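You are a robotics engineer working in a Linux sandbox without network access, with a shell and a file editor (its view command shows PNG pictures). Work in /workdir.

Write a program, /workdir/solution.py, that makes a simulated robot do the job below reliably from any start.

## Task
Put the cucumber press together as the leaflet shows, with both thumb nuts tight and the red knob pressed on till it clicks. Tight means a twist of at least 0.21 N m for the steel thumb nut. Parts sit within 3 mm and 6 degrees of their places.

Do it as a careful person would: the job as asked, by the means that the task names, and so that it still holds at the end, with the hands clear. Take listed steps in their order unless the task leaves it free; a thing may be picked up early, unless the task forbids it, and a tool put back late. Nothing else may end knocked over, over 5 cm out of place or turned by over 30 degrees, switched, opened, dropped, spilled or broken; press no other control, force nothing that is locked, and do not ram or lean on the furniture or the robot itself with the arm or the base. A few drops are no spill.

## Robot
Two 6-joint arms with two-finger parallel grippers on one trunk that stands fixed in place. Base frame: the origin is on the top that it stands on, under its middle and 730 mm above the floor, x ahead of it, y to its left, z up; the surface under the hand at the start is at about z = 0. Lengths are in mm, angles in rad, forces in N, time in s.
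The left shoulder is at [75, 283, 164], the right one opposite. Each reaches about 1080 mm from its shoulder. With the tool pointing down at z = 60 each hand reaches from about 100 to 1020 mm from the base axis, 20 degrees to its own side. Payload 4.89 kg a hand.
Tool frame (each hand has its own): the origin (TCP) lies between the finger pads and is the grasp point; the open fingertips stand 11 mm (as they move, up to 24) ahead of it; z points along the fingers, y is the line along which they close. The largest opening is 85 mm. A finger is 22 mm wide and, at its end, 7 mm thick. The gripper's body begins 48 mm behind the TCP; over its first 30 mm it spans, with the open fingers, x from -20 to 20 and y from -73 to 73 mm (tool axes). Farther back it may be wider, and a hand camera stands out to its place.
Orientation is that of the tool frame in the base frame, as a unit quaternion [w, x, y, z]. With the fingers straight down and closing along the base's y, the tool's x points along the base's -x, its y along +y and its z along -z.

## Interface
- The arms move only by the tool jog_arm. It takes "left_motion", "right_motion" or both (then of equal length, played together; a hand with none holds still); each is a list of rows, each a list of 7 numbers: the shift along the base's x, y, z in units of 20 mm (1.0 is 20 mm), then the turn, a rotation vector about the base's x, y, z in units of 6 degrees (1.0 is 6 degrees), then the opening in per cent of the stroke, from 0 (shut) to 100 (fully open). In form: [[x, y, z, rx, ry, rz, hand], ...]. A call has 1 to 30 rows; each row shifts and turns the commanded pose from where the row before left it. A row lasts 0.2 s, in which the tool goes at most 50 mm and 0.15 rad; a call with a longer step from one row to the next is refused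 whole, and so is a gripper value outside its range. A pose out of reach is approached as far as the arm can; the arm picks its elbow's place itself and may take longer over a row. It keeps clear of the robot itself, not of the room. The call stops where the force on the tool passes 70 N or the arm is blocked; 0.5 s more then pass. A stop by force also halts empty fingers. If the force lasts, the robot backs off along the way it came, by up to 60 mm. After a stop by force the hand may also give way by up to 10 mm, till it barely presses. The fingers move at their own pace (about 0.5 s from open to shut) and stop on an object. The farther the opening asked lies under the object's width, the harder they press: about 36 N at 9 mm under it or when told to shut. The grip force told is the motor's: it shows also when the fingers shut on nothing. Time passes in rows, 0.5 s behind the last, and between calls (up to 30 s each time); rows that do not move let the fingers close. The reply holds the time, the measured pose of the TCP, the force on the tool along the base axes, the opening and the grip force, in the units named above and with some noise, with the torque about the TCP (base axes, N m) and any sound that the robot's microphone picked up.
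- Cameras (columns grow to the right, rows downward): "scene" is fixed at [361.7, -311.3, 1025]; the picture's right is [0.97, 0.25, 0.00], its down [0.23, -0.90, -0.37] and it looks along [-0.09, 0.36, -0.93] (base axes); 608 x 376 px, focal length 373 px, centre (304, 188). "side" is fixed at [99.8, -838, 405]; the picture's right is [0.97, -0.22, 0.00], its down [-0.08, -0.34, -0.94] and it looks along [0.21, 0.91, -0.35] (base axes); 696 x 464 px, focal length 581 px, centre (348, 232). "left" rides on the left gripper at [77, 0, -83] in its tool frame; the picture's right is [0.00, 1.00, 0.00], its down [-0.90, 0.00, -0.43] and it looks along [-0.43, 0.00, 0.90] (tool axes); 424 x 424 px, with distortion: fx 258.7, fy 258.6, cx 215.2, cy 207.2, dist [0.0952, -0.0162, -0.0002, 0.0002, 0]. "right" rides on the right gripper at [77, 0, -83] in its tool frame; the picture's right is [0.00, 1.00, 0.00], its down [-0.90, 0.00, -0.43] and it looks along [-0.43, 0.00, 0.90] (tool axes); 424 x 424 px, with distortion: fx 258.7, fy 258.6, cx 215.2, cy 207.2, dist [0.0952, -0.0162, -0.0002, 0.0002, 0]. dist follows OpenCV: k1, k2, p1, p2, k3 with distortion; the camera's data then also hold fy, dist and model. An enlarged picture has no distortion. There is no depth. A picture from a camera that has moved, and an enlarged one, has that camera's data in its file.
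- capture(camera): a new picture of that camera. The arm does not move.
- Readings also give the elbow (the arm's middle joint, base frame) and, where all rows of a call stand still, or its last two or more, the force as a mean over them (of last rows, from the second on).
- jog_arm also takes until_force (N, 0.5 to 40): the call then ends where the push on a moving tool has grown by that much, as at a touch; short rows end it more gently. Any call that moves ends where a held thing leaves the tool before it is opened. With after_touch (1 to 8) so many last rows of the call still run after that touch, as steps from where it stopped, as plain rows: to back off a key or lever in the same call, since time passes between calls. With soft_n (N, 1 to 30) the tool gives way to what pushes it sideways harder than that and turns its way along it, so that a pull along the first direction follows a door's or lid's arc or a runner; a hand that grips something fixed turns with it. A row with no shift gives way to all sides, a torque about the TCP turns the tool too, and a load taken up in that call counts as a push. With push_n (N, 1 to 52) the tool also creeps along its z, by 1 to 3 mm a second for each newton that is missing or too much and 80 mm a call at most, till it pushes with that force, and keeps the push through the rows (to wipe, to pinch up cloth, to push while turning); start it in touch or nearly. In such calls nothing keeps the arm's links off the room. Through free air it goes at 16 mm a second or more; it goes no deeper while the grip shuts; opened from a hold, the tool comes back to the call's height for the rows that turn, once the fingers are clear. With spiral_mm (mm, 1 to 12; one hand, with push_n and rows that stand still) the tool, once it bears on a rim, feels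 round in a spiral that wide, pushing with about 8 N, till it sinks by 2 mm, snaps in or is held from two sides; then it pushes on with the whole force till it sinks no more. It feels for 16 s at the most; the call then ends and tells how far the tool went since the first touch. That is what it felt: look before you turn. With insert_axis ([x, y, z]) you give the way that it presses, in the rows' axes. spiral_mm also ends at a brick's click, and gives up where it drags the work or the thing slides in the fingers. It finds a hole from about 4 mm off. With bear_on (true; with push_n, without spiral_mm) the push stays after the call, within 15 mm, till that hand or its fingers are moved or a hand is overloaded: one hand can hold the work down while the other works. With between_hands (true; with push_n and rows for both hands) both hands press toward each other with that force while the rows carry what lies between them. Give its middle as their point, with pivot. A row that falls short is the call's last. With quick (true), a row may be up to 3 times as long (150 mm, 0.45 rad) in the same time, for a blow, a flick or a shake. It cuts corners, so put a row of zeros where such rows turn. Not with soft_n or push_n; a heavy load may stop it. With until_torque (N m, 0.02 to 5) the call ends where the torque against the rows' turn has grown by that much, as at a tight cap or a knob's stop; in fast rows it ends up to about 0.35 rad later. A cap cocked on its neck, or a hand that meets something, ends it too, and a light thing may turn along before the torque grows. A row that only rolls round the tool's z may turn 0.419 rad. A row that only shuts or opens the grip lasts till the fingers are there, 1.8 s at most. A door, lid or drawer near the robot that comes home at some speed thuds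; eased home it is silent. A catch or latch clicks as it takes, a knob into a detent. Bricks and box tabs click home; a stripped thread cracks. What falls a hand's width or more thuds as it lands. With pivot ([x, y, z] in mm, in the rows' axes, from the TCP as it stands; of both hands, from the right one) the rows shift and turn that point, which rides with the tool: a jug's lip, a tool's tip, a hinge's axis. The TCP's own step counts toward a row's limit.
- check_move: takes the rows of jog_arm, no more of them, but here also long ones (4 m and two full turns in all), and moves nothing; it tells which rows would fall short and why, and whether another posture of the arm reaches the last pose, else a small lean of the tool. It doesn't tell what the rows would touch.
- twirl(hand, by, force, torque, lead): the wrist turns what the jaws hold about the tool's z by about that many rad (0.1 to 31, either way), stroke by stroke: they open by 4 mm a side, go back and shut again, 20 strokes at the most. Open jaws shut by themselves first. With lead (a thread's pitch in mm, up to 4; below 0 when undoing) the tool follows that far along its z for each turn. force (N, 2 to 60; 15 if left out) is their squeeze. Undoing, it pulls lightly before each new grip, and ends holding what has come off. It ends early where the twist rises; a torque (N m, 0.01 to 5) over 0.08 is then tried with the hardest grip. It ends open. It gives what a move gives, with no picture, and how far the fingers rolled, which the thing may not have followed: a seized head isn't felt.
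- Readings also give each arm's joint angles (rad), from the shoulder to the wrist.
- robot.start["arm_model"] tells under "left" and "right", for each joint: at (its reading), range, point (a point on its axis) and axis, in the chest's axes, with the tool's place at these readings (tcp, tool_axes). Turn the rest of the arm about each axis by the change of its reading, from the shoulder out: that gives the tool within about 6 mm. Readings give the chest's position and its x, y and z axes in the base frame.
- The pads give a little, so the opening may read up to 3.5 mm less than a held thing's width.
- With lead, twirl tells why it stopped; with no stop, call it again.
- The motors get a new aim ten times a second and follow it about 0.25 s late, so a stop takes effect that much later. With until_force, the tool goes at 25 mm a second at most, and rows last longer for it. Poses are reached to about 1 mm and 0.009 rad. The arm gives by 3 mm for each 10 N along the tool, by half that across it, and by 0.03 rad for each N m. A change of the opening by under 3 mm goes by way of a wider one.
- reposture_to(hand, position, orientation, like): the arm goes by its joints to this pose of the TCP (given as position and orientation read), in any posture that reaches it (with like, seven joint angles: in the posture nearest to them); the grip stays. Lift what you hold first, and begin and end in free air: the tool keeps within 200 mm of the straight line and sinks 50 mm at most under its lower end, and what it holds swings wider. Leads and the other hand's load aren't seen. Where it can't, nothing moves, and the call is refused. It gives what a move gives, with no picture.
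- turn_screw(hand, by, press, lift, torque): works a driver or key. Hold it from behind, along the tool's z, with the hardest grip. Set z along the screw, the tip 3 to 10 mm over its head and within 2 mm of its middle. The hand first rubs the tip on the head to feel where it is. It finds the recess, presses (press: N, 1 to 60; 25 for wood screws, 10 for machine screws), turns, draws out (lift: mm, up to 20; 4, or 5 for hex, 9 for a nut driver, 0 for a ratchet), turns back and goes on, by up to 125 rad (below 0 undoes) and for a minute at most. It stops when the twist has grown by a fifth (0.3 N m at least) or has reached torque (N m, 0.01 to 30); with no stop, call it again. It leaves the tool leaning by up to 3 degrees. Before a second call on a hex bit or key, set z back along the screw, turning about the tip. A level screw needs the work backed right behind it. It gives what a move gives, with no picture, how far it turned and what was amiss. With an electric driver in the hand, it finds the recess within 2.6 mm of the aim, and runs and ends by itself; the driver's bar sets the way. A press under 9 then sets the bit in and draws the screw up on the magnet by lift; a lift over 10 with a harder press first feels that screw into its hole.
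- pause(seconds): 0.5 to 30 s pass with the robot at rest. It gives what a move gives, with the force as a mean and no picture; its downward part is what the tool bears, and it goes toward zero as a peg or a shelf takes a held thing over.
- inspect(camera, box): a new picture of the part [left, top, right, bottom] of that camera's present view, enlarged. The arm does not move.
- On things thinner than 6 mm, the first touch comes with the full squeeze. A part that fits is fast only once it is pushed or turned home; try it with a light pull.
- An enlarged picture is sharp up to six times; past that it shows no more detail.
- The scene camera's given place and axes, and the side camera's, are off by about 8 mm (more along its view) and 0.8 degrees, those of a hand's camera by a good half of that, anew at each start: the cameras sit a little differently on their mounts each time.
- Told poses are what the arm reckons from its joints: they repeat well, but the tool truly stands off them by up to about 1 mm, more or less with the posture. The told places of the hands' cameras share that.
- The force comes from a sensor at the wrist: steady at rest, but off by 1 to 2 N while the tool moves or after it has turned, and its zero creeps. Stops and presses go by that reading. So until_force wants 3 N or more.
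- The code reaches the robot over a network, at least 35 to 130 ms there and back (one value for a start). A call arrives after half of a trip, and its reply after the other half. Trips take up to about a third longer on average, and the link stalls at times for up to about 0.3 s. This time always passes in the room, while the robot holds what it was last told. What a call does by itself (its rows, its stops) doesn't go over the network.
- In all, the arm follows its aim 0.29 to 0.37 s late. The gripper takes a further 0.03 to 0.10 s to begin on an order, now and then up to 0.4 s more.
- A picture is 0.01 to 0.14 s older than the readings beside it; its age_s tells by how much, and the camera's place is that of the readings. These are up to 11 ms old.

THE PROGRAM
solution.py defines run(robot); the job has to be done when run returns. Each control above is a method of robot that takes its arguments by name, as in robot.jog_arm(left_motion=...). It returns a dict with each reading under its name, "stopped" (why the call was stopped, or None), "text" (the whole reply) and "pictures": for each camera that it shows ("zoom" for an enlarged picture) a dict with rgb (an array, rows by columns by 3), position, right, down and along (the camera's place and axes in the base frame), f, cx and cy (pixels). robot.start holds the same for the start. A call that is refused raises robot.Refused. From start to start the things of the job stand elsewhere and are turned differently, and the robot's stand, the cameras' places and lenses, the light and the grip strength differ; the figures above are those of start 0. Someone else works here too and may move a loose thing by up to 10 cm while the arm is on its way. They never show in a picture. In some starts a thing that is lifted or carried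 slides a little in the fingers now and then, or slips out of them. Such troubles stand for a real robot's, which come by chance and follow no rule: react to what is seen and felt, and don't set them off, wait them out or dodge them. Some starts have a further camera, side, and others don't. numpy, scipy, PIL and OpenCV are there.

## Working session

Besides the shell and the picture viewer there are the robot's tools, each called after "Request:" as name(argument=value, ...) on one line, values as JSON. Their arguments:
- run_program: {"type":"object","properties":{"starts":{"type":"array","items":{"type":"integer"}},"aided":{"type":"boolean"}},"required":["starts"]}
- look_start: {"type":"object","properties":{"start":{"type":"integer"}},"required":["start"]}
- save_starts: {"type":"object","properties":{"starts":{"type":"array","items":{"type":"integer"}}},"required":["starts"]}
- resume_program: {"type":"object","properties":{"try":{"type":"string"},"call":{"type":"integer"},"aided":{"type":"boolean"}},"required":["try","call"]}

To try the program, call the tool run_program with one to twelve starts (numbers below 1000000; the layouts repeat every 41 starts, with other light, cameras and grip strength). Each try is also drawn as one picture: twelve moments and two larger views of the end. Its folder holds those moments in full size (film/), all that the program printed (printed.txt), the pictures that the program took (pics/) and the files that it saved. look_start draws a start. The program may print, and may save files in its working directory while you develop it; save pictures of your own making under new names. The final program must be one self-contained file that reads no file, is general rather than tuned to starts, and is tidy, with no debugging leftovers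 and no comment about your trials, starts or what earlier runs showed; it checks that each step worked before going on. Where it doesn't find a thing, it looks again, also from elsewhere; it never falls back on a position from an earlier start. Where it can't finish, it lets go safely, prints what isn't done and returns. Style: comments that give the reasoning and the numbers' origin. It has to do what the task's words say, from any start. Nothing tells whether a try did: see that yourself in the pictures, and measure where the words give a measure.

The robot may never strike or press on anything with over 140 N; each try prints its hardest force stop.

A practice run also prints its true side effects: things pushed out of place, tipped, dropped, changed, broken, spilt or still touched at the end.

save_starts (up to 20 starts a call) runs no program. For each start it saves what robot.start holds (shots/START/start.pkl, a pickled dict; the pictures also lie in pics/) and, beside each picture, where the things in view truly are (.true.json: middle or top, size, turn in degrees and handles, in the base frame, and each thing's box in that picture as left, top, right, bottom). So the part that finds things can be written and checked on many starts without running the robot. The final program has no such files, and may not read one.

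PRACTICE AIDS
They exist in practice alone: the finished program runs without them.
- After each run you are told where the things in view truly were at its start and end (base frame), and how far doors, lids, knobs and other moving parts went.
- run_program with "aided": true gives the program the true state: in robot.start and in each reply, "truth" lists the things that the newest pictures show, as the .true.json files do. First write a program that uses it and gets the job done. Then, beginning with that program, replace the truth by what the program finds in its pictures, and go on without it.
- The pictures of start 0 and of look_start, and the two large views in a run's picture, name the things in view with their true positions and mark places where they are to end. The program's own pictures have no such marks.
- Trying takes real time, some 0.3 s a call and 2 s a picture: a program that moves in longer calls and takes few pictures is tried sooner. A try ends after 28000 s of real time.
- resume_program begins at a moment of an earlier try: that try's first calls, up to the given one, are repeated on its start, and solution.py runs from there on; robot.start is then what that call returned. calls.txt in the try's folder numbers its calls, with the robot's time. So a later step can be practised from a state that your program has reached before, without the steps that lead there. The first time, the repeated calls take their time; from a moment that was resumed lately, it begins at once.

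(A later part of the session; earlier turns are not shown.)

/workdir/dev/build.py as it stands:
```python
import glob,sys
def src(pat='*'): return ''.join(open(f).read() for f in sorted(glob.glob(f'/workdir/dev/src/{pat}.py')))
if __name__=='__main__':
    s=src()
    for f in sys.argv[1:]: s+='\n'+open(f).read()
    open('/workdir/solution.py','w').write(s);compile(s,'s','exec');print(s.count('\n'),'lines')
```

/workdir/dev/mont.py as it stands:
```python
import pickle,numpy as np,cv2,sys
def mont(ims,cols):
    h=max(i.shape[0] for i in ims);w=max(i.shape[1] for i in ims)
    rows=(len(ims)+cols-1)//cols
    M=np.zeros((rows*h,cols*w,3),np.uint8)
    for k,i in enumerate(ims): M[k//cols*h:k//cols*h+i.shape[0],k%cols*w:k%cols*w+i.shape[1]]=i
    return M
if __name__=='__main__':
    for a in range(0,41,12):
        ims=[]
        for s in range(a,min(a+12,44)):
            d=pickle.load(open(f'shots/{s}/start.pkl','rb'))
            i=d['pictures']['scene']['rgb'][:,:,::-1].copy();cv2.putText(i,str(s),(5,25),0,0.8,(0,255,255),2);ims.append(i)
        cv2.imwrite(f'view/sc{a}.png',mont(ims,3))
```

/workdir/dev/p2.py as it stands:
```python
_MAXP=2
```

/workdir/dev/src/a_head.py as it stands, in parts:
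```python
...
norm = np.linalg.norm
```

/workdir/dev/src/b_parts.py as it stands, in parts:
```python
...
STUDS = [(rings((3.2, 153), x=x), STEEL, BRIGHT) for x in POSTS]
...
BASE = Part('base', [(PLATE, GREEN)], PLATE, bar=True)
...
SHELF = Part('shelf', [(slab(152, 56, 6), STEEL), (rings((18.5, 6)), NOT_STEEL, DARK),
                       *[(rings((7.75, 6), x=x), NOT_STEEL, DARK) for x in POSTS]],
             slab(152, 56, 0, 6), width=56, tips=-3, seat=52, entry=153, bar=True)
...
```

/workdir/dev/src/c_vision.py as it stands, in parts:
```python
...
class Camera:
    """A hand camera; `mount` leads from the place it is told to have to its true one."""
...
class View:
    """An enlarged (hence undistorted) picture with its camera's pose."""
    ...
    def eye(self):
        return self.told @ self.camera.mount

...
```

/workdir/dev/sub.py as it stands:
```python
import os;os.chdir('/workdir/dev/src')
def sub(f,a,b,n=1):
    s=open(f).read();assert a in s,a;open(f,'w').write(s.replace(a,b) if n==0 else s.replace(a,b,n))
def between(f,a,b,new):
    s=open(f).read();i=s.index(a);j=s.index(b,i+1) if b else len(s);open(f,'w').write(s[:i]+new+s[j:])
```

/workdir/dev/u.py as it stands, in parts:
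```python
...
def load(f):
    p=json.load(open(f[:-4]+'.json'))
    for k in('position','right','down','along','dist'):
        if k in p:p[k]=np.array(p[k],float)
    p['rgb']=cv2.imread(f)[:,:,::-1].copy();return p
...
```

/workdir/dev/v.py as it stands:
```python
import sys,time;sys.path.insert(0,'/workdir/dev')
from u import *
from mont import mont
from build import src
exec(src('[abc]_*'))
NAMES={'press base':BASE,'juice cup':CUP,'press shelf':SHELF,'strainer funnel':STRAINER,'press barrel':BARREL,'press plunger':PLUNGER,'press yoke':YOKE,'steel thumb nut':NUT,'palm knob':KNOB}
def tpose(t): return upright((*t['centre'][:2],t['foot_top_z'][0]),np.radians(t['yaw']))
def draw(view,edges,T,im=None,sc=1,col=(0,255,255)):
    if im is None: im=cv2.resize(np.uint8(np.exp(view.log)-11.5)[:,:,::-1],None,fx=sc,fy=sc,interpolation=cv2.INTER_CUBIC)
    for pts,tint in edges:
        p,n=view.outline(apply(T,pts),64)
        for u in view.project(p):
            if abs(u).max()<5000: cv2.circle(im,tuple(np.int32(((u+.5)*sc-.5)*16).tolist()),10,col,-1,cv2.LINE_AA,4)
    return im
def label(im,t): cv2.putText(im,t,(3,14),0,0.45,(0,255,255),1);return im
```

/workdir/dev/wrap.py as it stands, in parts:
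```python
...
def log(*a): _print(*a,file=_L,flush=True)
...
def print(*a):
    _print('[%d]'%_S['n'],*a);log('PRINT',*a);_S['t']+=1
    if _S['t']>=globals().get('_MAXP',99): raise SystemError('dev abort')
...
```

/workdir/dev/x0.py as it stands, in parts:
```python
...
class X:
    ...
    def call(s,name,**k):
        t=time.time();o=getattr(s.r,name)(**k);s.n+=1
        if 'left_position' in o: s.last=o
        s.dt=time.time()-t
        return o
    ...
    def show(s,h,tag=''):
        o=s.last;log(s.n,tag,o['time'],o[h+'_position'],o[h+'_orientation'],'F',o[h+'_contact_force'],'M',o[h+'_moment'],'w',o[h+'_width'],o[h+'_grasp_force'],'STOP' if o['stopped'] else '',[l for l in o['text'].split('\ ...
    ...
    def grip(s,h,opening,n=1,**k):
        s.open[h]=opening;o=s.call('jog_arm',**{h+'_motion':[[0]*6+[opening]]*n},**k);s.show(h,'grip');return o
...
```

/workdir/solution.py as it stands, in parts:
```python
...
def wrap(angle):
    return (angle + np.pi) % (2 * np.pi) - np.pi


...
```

```bash
cd /workdir && dev/L 013_start7 73 90; echo; dev/L 013_start35 0 40; cat > dev/tr.py <<'E'
import pickle,sys
S=pickle.load(open('/workdir/runs/%s/rec.pkl'%sys.argv[1],'rb'));last={}
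for n,T in S['truth'].items():
    if not int(sys.argv[3])<=n<=int(sys.argv[4]):continue
    for t in T or []:
        if t['name'].split()[-1] in sys.argv[2]:
            k=(t['centre'],t['yaw'],t['tilt'],t['foot_top_z'])
            if k not in last.setdefault(t['name'],[]): print(n,t['name'],*k);last[t['name']].append(k)
E
python3 dev/tr.py 013_start35 shelf 80 130;python3 dev/tr.py 013_start7 cup 60 90;python3 dev/tr.py 013_start7 plunger 330 360
```

```text
73 102s r open_to<pick n1 [233.0,108.7,29.1] F [0.2,0.0,0.0] M [-0.01,0.04,0.01] w 60.0 0.1 
74 104s r open_to<pick n1 [232.8,109.1,29.2] F [0.4,-0.3,0.4] M [0.0,0.04,0.01] w 55.9 33.2 
 FIT in_hand CUP [75] q1.00 [232.69 110.09 0.08] d [ 0.36 0.59 -0.02] [-0.03 -0.42 0. ] ERR [-0.31 0.09 0.08] tilt 0
76 106s r move<pick n3 [232.9,109.4,58.2] F [0.2,0.2,-1.1] M [-0.01,0.03,-0.02] w 55.9 32.1 
78 110s r travel<look_over<aim<place n17 [234.3,-47.9,304.8] F [0.5,0.0,-1.5] M [-0.03,0.09,-0.05] w 55.7 31.8 
 FIT aim BASE [79] q0.91 [173.18 -94.76 -0.23] d [-0.42 -0.85 -0.23] [ 0. 0. -0.25] ERR [ 0.18 0.24 -0.23] tilt 0
81 113s r travel<place n12 [172.7,-94.9,61.8] F [0.1,-0.1,-1.0] M [-0.01,0.04,-0.03] w 54.7 31.0 
 FIT in_hand CUP [82] q0.51 [171.31 -95.49 31.52] d [-1.8 0.31 -1.18] [-0.02 -2.25 -0. ] ERR [-1.69 -0.49 5.52] tilt 1
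83 115s r move<place n3 [172.7,-95.0,53.6] F [-0.1,-0.2,-0.4] M [0.02,-0.03,-0.01] w 54.7 30.5 
84 116s r move<place n1 [172.4,-95.3,51.7] F [0.4,0.3,-0.5] M [-0.04,0.05,0.0] w 54.7 30.7 
85 117s r move<place n1 [173.4,-94.5,49.7] F [-0.2,-0.2,-0.7] M [0.03,-0.03,-0.03] w 54.7 31.0 
86 118s r move<place n9 [173.5,-94.6,47.7] F [0.2,0.2,1.0] M [-0.04,0.0,0.01] w 54.7 31.0 6 TOUCH
87 119s r move<place n2 [172.7,-95.3,55.0] F [-0.1,0.3,-1.0] M [-0.03,-0.01,0.0] w 54.7 30.6 
 FIT in_hand CUP [88] q0.49 [171.55 -95.71 24.97] d [-1.5 0.31 -0.94] [-0.02 -1.87 0. ] ERR [-1.45 -0.71 5.97] tilt 1
89 120s r move<place n1 [174.1,-95.5,55.0] F [-0.3,-0.1,-0.4] M [0.01,-0.04,0.01] w 54.7 30.7 
90 122s r move<place n2 [173.7,-94.8,50.5] F [0.1,-0.2,0.0] M [0.02,0.01,0.0] w 54.7 30.7 

1 1s r move<begin n3 [554.0,-86.8,420.3] F [-0.1,0.1,-0.3] M [0.0,-0.01,-0.02] w 85.2 0.0 
2 3s l move<begin n4 [618.6,430.2,420.2] F [-0.2,0.8,0.1] M [-0.12,-0.02,-0.01] w 85.2 0.0 
4 6s r travel<begin n10 [379.9,-299.6,419.8] F [0.4,0.4,0.1] M [-0.05,0.04,-0.02] w 85.2 0.1 
6 9s l travel<begin n10 [420.3,279.8,450.0] F [-0.1,1.2,-0.5] M [-0.15,-0.01,0.0] w 85.2 0.1 
8 13s l travel<park<use<survey n14 [119.6,130.8,693.5] F [2.3,2.5,-1.8] M [-0.36,0.27,0.03] w 85.2 0.0 
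10 17s r travel<survey<begin n16 [340.4,-249.8,410.5] F [2.1,1.7,1.6] M [-0.44,0.52,0.27] w 85.2 0.2 
14 24s r travel<survey<begin n29 [300.1,-0.9,410.0] F [-2.2,-2.7,-1.2] M [0.58,-0.57,-0.26] w 85.2 0.1 
18 27s r travel<survey<begin n11 [298.3,287.3,410.1] F [-2.2,-2.4,-0.9] M [0.54,-0.57,-0.27] w 85.2 0.1 
 SEARCH base [11,12,15,16,19,20] [array([204., 11., -6.]),array([278.,327., -0.])] 3.3s
22 37s r travel<look_over<calibrate<begin n27 [300.7,3.4,330.5] F [1.7,2.1,0.7] M [-0.47,0.45,0.22] w 85.2 0.1 
25 40s r travel<look_over<calibrate<begin n9 [270.5,-28.4,224.9] F [1.0,0.6,1.1] M [-0.15,0.22,0.1] w 85.2 0.0 
28 45s r travel<look_over<calibrate<begin n18 [197.1,0.6,329.8] F [-0.9,-1.6,-0.5] M [0.35,-0.29,-0.18] w 85.2 0.0 
31 49s r travel<look_over<calibrate<begin n12 [168.6,79.8,224.4] F [-2.5,-2.7,-1.4] M [0.61,-0.67,-0.33] w 85.2 0.1 
34 53s r travel<look_over<calibrate<begin n14 [167.0,100.6,330.7] F [-2.6,-3.6,-1.6] M [0.78,-0.73,-0.38] w 85.2 0.0 
 FIT calibrate BASE [23,26,29,32,35] q0.81 [208.73 13.22 0. ] d [4.32 1.96 0. ] [0. 0. 0.09] ERR [-1.27 0.22 0. ] tilt 0
 MOUNT [-1.83 1.33 3.42] [ 0.01 -0.09 0.1 ]
 FIT calibrate 3 edges [23,26,29,32,35] q0.51 [208.41 13.47 0. ] d [-0.33 0.25 0. ] [ 0. 0. -0.57] ERR [-1.59 0.47 0. ] tilt 0
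 MOUNT [-0.35 0.73 4.48] [-0.08 -0.47 0.5 ]
 SEARCH juice cup [11,12,15,16,19,20] [array([468.,125., 3.]),array([378., 88., 0.])] 0.4s
37 59s r travel<park<use<examine n22 [119.7,-129.8,694.2] F [-1.4,-1.2,-1.0] M [0.31,-0.37,-0.2] w 85.2 0.0 
39 65s l travel<look_over<calibrate<examine n21 [174.8,-78.2,329.8] F [2.9,4.4,-2.6] M [-0.62,0.34,0.08] w 85.2 0.1 
82 press shelf [275.0, 301.0, 15.0] -24.0 0 [12.0, 18.0]
103 press shelf [216.0, -78.0, 207.0] 156.0 5 [197.0, 216.0]
106 press shelf [227.0, 73.0, 203.0] 178.0 9 [188.0, 218.0]
109 press shelf [211.0, 13.0, 164.0] 178.0 8 [150.0, 178.0]
119 press shelf [211.0, 28.0, 55.0] 178.0 0 [52.0, 58.0]
60 juice cup [233.0, 109.0, 13.0] 125.0 0 [0.0, 26.0]
75 juice cup [233.0, 110.0, 13.0] 125.0 0 [0.0, 26.0]
79 juice cup [235.0, -47.0, 288.0] 97.0 0 [275.0, 302.0]
82 juice cup [173.0, -95.0, 39.0] 93.0 1 [26.0, 53.0]
88 juice cup [173.0, -95.0, 32.0] 93.0 1 [19.0, 46.0]
332 press plunger [421.0, -148.0, 47.0] 74.0 0 [0.0, 94.0]
342 press plunger [421.0, -147.0, 47.0] 74.0 0 [0.0, 94.0]
346 press plunger [235.0, -48.0, 317.0] 95.0 1 [270.0, 364.0]
350 press plunger [172.0, -93.0, 186.0] 94.0 0 [139.0, 233.0]
357 press plunger [171.0, -93.0, 179.0] 94.0 1 [132.0, 226.0]
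```

```bash
cd /workdir && cat >> dev/v.py <<'E'
class Run:
    def __init__(s,name):
        s.d='/workdir/runs/'+name;s.S=pickle.load(open(s.d+'/rec.pkl','rb'));s.fits=s.S['fits'];s.name=name
        fs=sorted(glob.glob(s.d+'/pics/*_zoom.png'),key=lambda f:int(f.split('/')[-1].split('_')[0]))
        ks=sorted(s.S['views']);s.files=dict(zip(ks,fs[-len(ks):]))
    def view(s,n,mount=None,cam=None):
        p,h,c,sh=s.S['views'][n];p=dict(p,rgb=cv2.imread(s.files[n])[:,:,::-1])
        if cam is None: cam=Camera();cam.mount=np.eye(4) if mount is None else mount
        v=View(p,cam);v.clear=np.unpackbits(c)[:sh[0]*sh[1]].reshape(sh);v.n=n;v.hand=h;return v
    def views(s,f):
        cam=Camera();cam.mount=f['mount'];return [s.view(n,cam=cam) for n in f['views']]
    def true(s,n,key,near=None):
        T=[t for t in s.S['truth'].get(n) or [] if t['name'].endswith(key)]
        return min(T,key=lambda t:0 if near is None else norm(near[:2]-t['centre'][:2])) if T else None
E
cd dev; cat > t5.py <<'E'
from v import *
R=Run('013_start35');ims=[]
for f in R.fits:
    if f['who']=='calibrate' and f['name']!='BASE':
        ims+=[label(draw(v,BASE.edges+STUDS,f['frame'],sc=.75,col=(255,0,255)),str(v.n)) for v in R.views(f)]
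for f in R.fits:
    if f['name']=='SHELF' or f['name']=='STUDS': v=R.views(f)[0];ims.append(label(draw(v,SHELF.edges if f['name']=='SHELF' else STUDS,f['frame'],sc=.75,col=(255,0,255)),str(v.n)))
cv2.imwrite('/workdir/view/a.png',mont(ims,5))
print(R.S['views'][23][0])
E
python3 t5.py
```

```text
Traceback (most recent call last):
  File "/workdir/dev/t5.py", line 5, in <module>
    ims+=[label(draw(v,BASE.edges+STUDS,f['frame'],sc=.75,col=(255,0,255)),str(v.n)) for v in R.views(f)]
                ~~~~^^^^^^^^^^^^^^^^^^^^^^^^^^^^^^^^^^^^^^^^^^^^^^^^^^^^^^
  File "/workdir/dev/v.py", line 10, in draw
    for pts,tint in edges:
        ^^^^^^^^
ValueError: too many values to unpack (expected 2)
```

View /workdir/view/a.png

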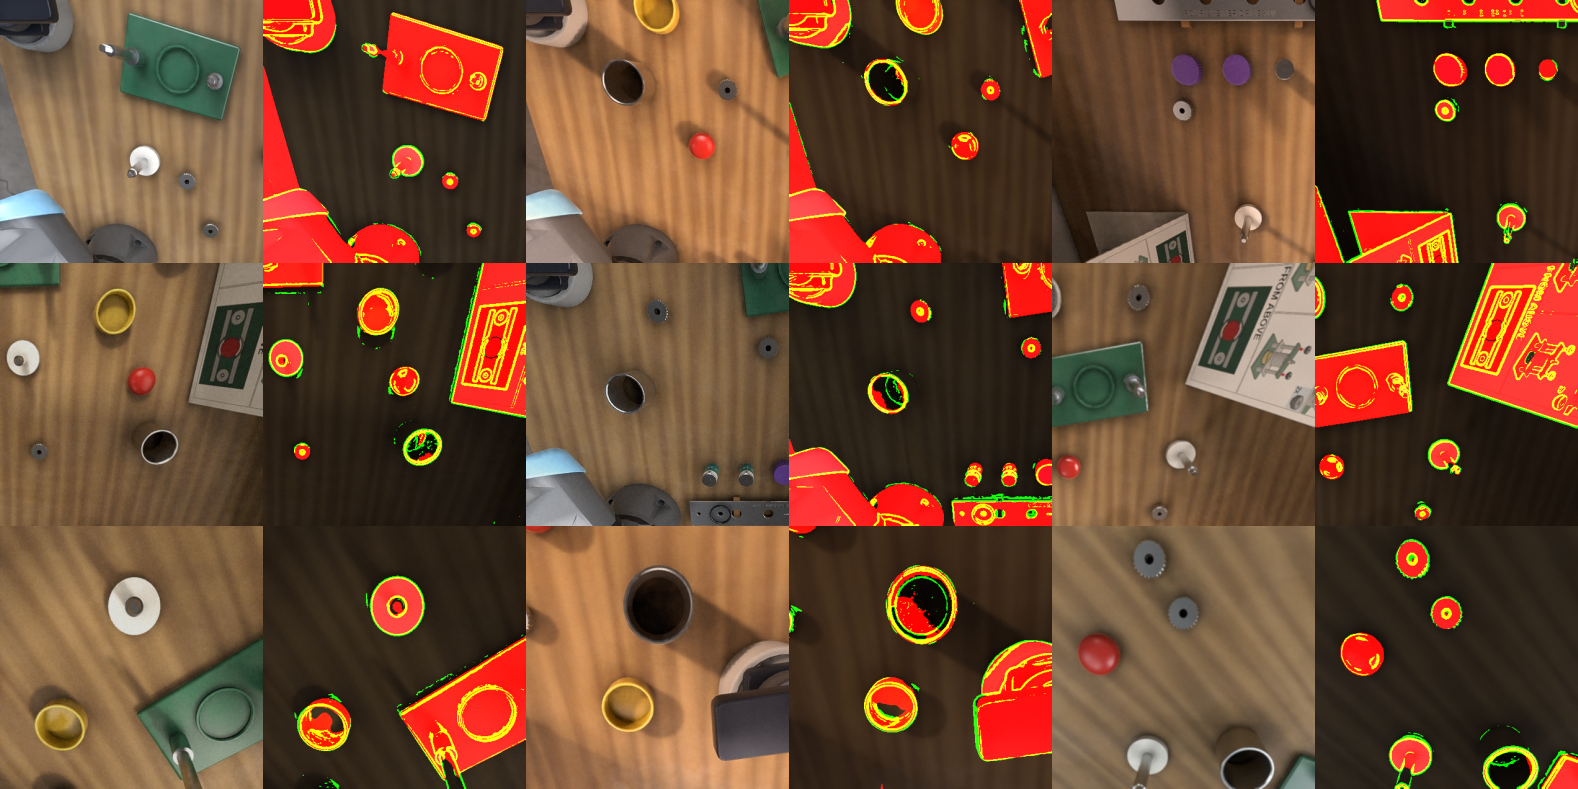

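```bash
cd /workdir/dev; sed -i 's/for pts,tint in edges/for pts,*_ in edges/' v.py; rm ../view/a.png; python3 t5.py
```

```text
{'position': array([276.9,  76.3, 413.8]), 'right': array([0.95, 0.31, 0.  ]), 'down': array([ 0.28, -0.86,  0.43]), 'along': array([ 0.14, -0.41, -0.9 ]), 'f': 528.0, 'cx': 361.2, 'cy': 406.2, 'age_s': 0.109}
```

View /workdir/view/a.png

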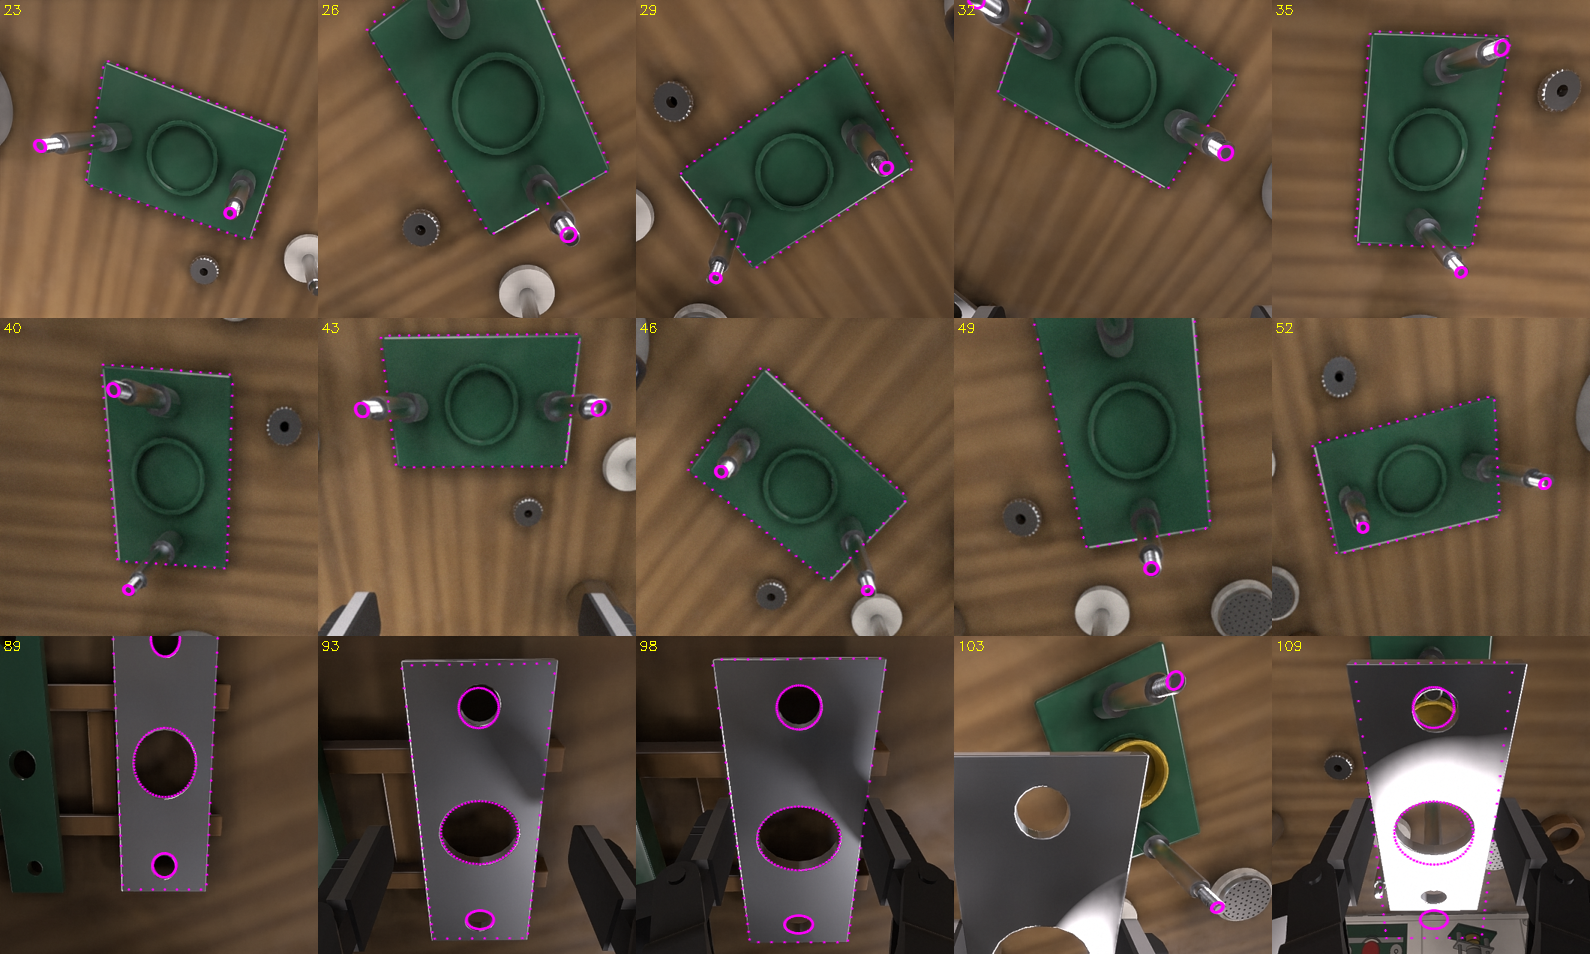

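```bash
cd /workdir/dev; rm ../view/a.png; cat > t6.py <<'E'
from v import *
ims=[]
for run,ns in (('013_start3',(118,149,197,265,303,337,211,281,353,55,121,152,200,236,268,340)),('013_start7',(316,347,82,319))):
    R=Run(run)
    for n in ns:
        f=[f for f in R.fits if f['views'][-1]==n][-1];v=R.views(f)[-1]
        e=STUDS if f['name']=='1 edges' else globals()[f['name']];e=e if isinstance(e,list) else e.edges
        ims.append(label(draw(v,e,f['frame'],sc=.75,col=(255,0,255)),str(n)))
cv2.imwrite('/workdir/view/a.png',mont(ims,5))
E
sed -i 's/p,n=view.outline(apply(T,pts),64)/p,n=view.outline(apply(T,pts),20)/' v.py; python3 t6.py
```

```text
(no output)
```

View /workdir/view/a.png

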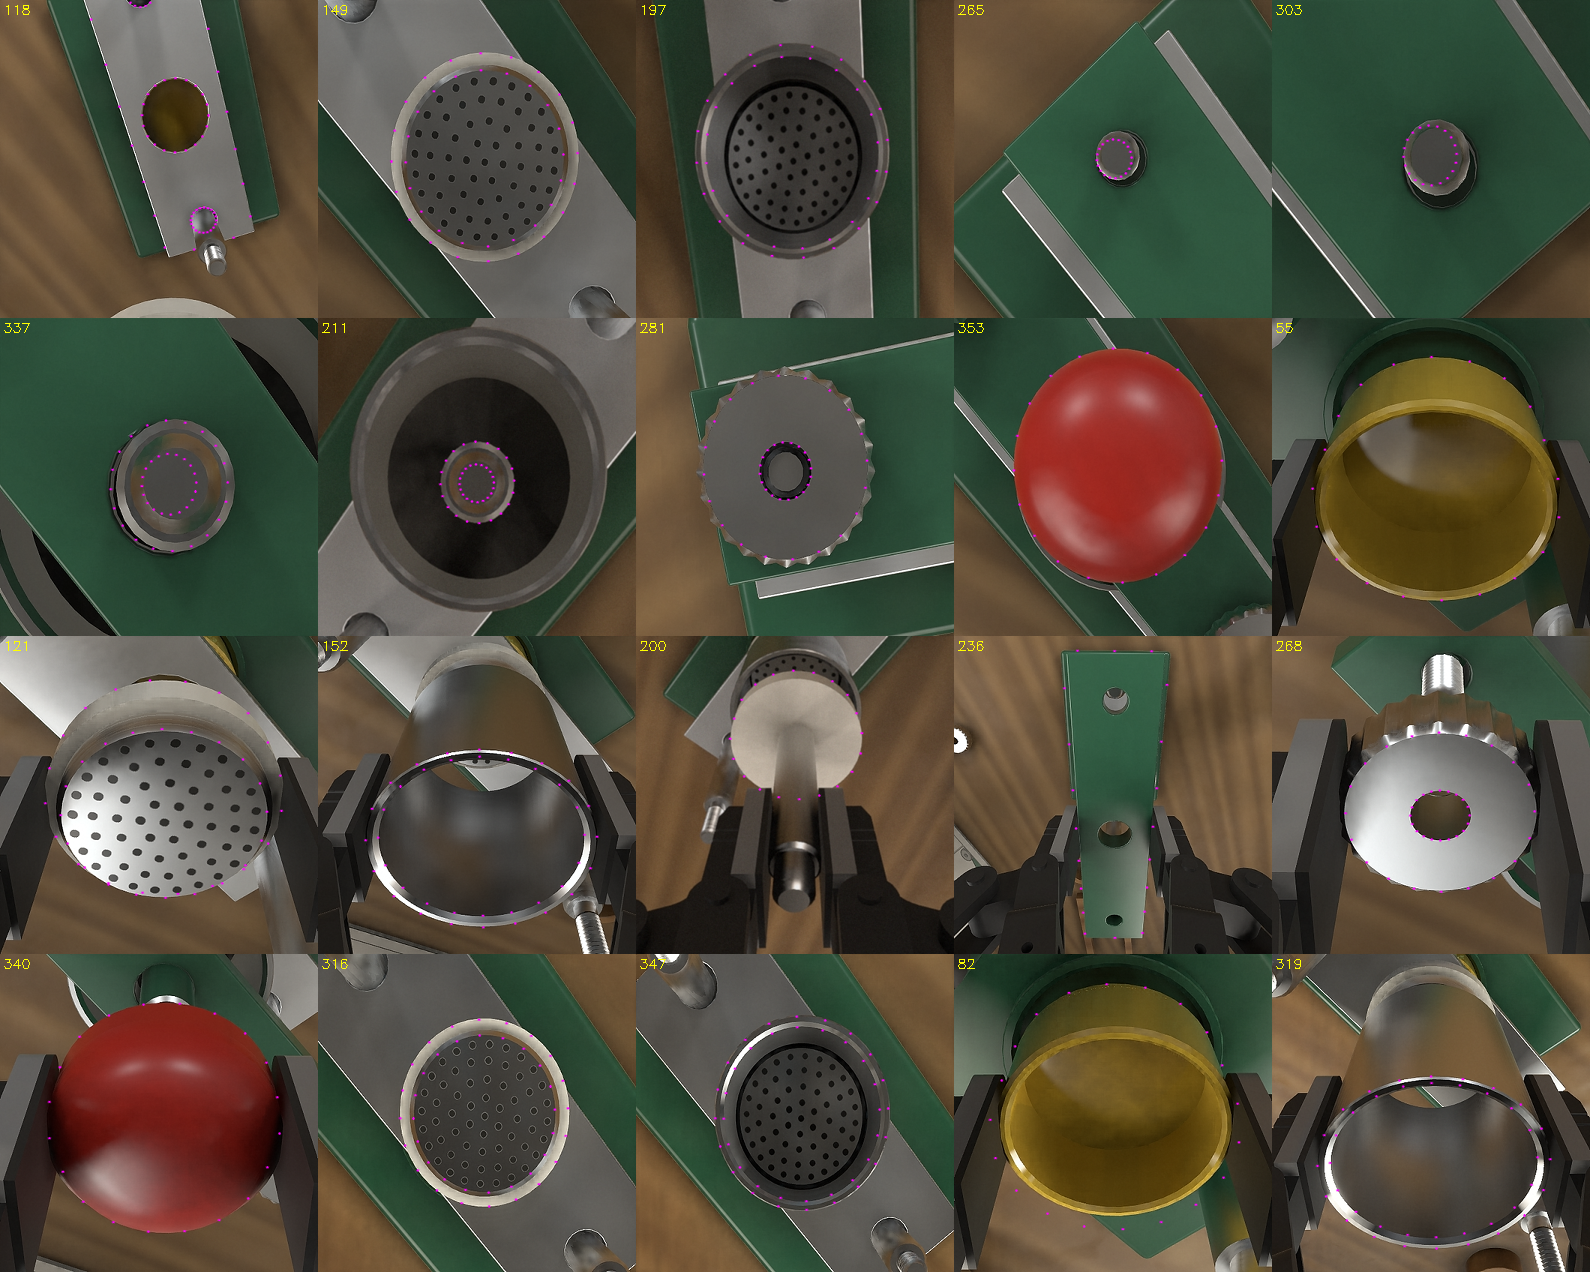

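```bash
cd /workdir
cat > dev/n1.py <<'E'
def run(robot):
    x=X(robot);h='right';log([k for k in robot.start])
    def turn(a,dz=0,step=.4,still=0,**k):
        n=int(np.ceil(abs(a)/step));o=x.call('jog_arm',right_motion=[[0,0,dz/n/20,0,0,-np.degrees(a)/n/6,x.open[h]]]*n+[[0]*6+[x.open[h]]]*still,**k);x.show(h,'turn %.2f j6 %.2f'%(a,o['right_joint angles'][6]));return o
    def pic():
        o=x.call('inspect',camera=h,box=[150,220,290,360]);log('   ',[(t['name'][-4:],t['centre'],t['yaw']) for t in o['truth'] if t['name'][-4:] in(' nut','base') and t['centre'][2]>50])
    x.grip(h,45);turn(-2-x.last['right_joint angles'][6],1.5);pic()
    for i in range(13):
        x.grip(h,27/.85);turn(4,-.8 if i<9 else 0);x.grip(h,45);pic();turn(-4 if i<12 else -2)
    for k in range(2):
        x.grip(h,45,3);x.grip(h,0);x.grip(h,0,3)
        for i in range(12): turn(.05,still=3)
        x.grip(h,45);x.grip(h,45,3);pic();turn(-.6)
    x.grip(h,0)
    for i in range(12): turn(-.02,still=3)
    x.grip(h,45);x.grip(h,45,3);pic()
E
cat dev/x0.py dev/n1.py > solution.py
```

```text
(no output)
```

Request:
resume_program(try="013_start3", call=272, aided=true)

```text
start 3: the program ran to its end; ended at 515 s after 122 calls; force stops 0; side effects: none; picture: runs/014_start3/film.png
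truly, at the start (base frame, mm): press base middle [252.0, 1.0, 76.0], turned 68.0 degrees; juice cup middle [81.0, 157.0, 13.0], turned -33.0 degrees; press shelf middle [376.0, 270.0, 15.0], turned -17.0 degrees; strainer funnel middle [416.0, 72.0, 16.0], turned -96.0 degrees; press barrel middle [407.0, -146.0, 30.0], turned 136.0 degrees; press plunger middle [136.0, -182.0, 47.0], turned 71.0 degrees; press yoke middle [401.0, 349.0, 17.0], turned -17.0 degrees; steel thumb nut middle [423.0, -60.0, 8.0], turned 128.0 degrees; steel thumb nut middle [332.0, -345.0, 8.0], turned -119.0 degrees; palm knob middle [482.0, -304.0, 13.0], turned 56.0 degrees; cucumber press leaflet middle [605.0, -26.0, 133.0], turned -87.0 degrees; bar rest middle [387.0, 306.0, 6.0], turned -17.0 degrees; strainer rest middle [365.0, 170.0, 9.0], turned -90.0 degrees; cell cap middle [465.0, -465.0, 13.0], turned -90.0 degrees; cell cap middle [390.0, -465.0, 13.0], turned -90.0 degrees
truly, at the end (base frame, mm): press base middle [252.0, 0.0, 76.0], turned 67.0 degrees; juice cup middle [252.0, 0.0, 25.0], turned 174.0 degrees; press shelf middle [252.0, 1.0, 55.0], turned -112.0 degrees; strainer funnel middle [251.0, 2.0, 58.0], turned -129.0 degrees; press barrel middle [251.0, 2.0, 98.0], turned 163.0 degrees; press plunger middle [252.0, 1.0, 121.0], turned -2.0 degrees; press yoke middle [252.0, 1.0, 134.0], turned 68.0 degrees; steel thumb nut middle [423.0, -60.0, 8.0], turned 128.0 degrees; steel thumb nut middle [229.0, -55.0, 147.0], turned -167.0 degrees; palm knob middle [482.0, -304.0, 13.0], turned 56.0 degrees; strainer rest middle [365.0, 170.0, 9.0], turned -90.0 degrees; cucumber press leaflet middle [605.0, -26.0, 133.0], turned -87.0 degrees; bar rest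 middle [387.0, 306.0, 6.0], turned -17.0 degrees; round cell middle [320.0, -465.0, 25.0], turned -90.0 degrees
```

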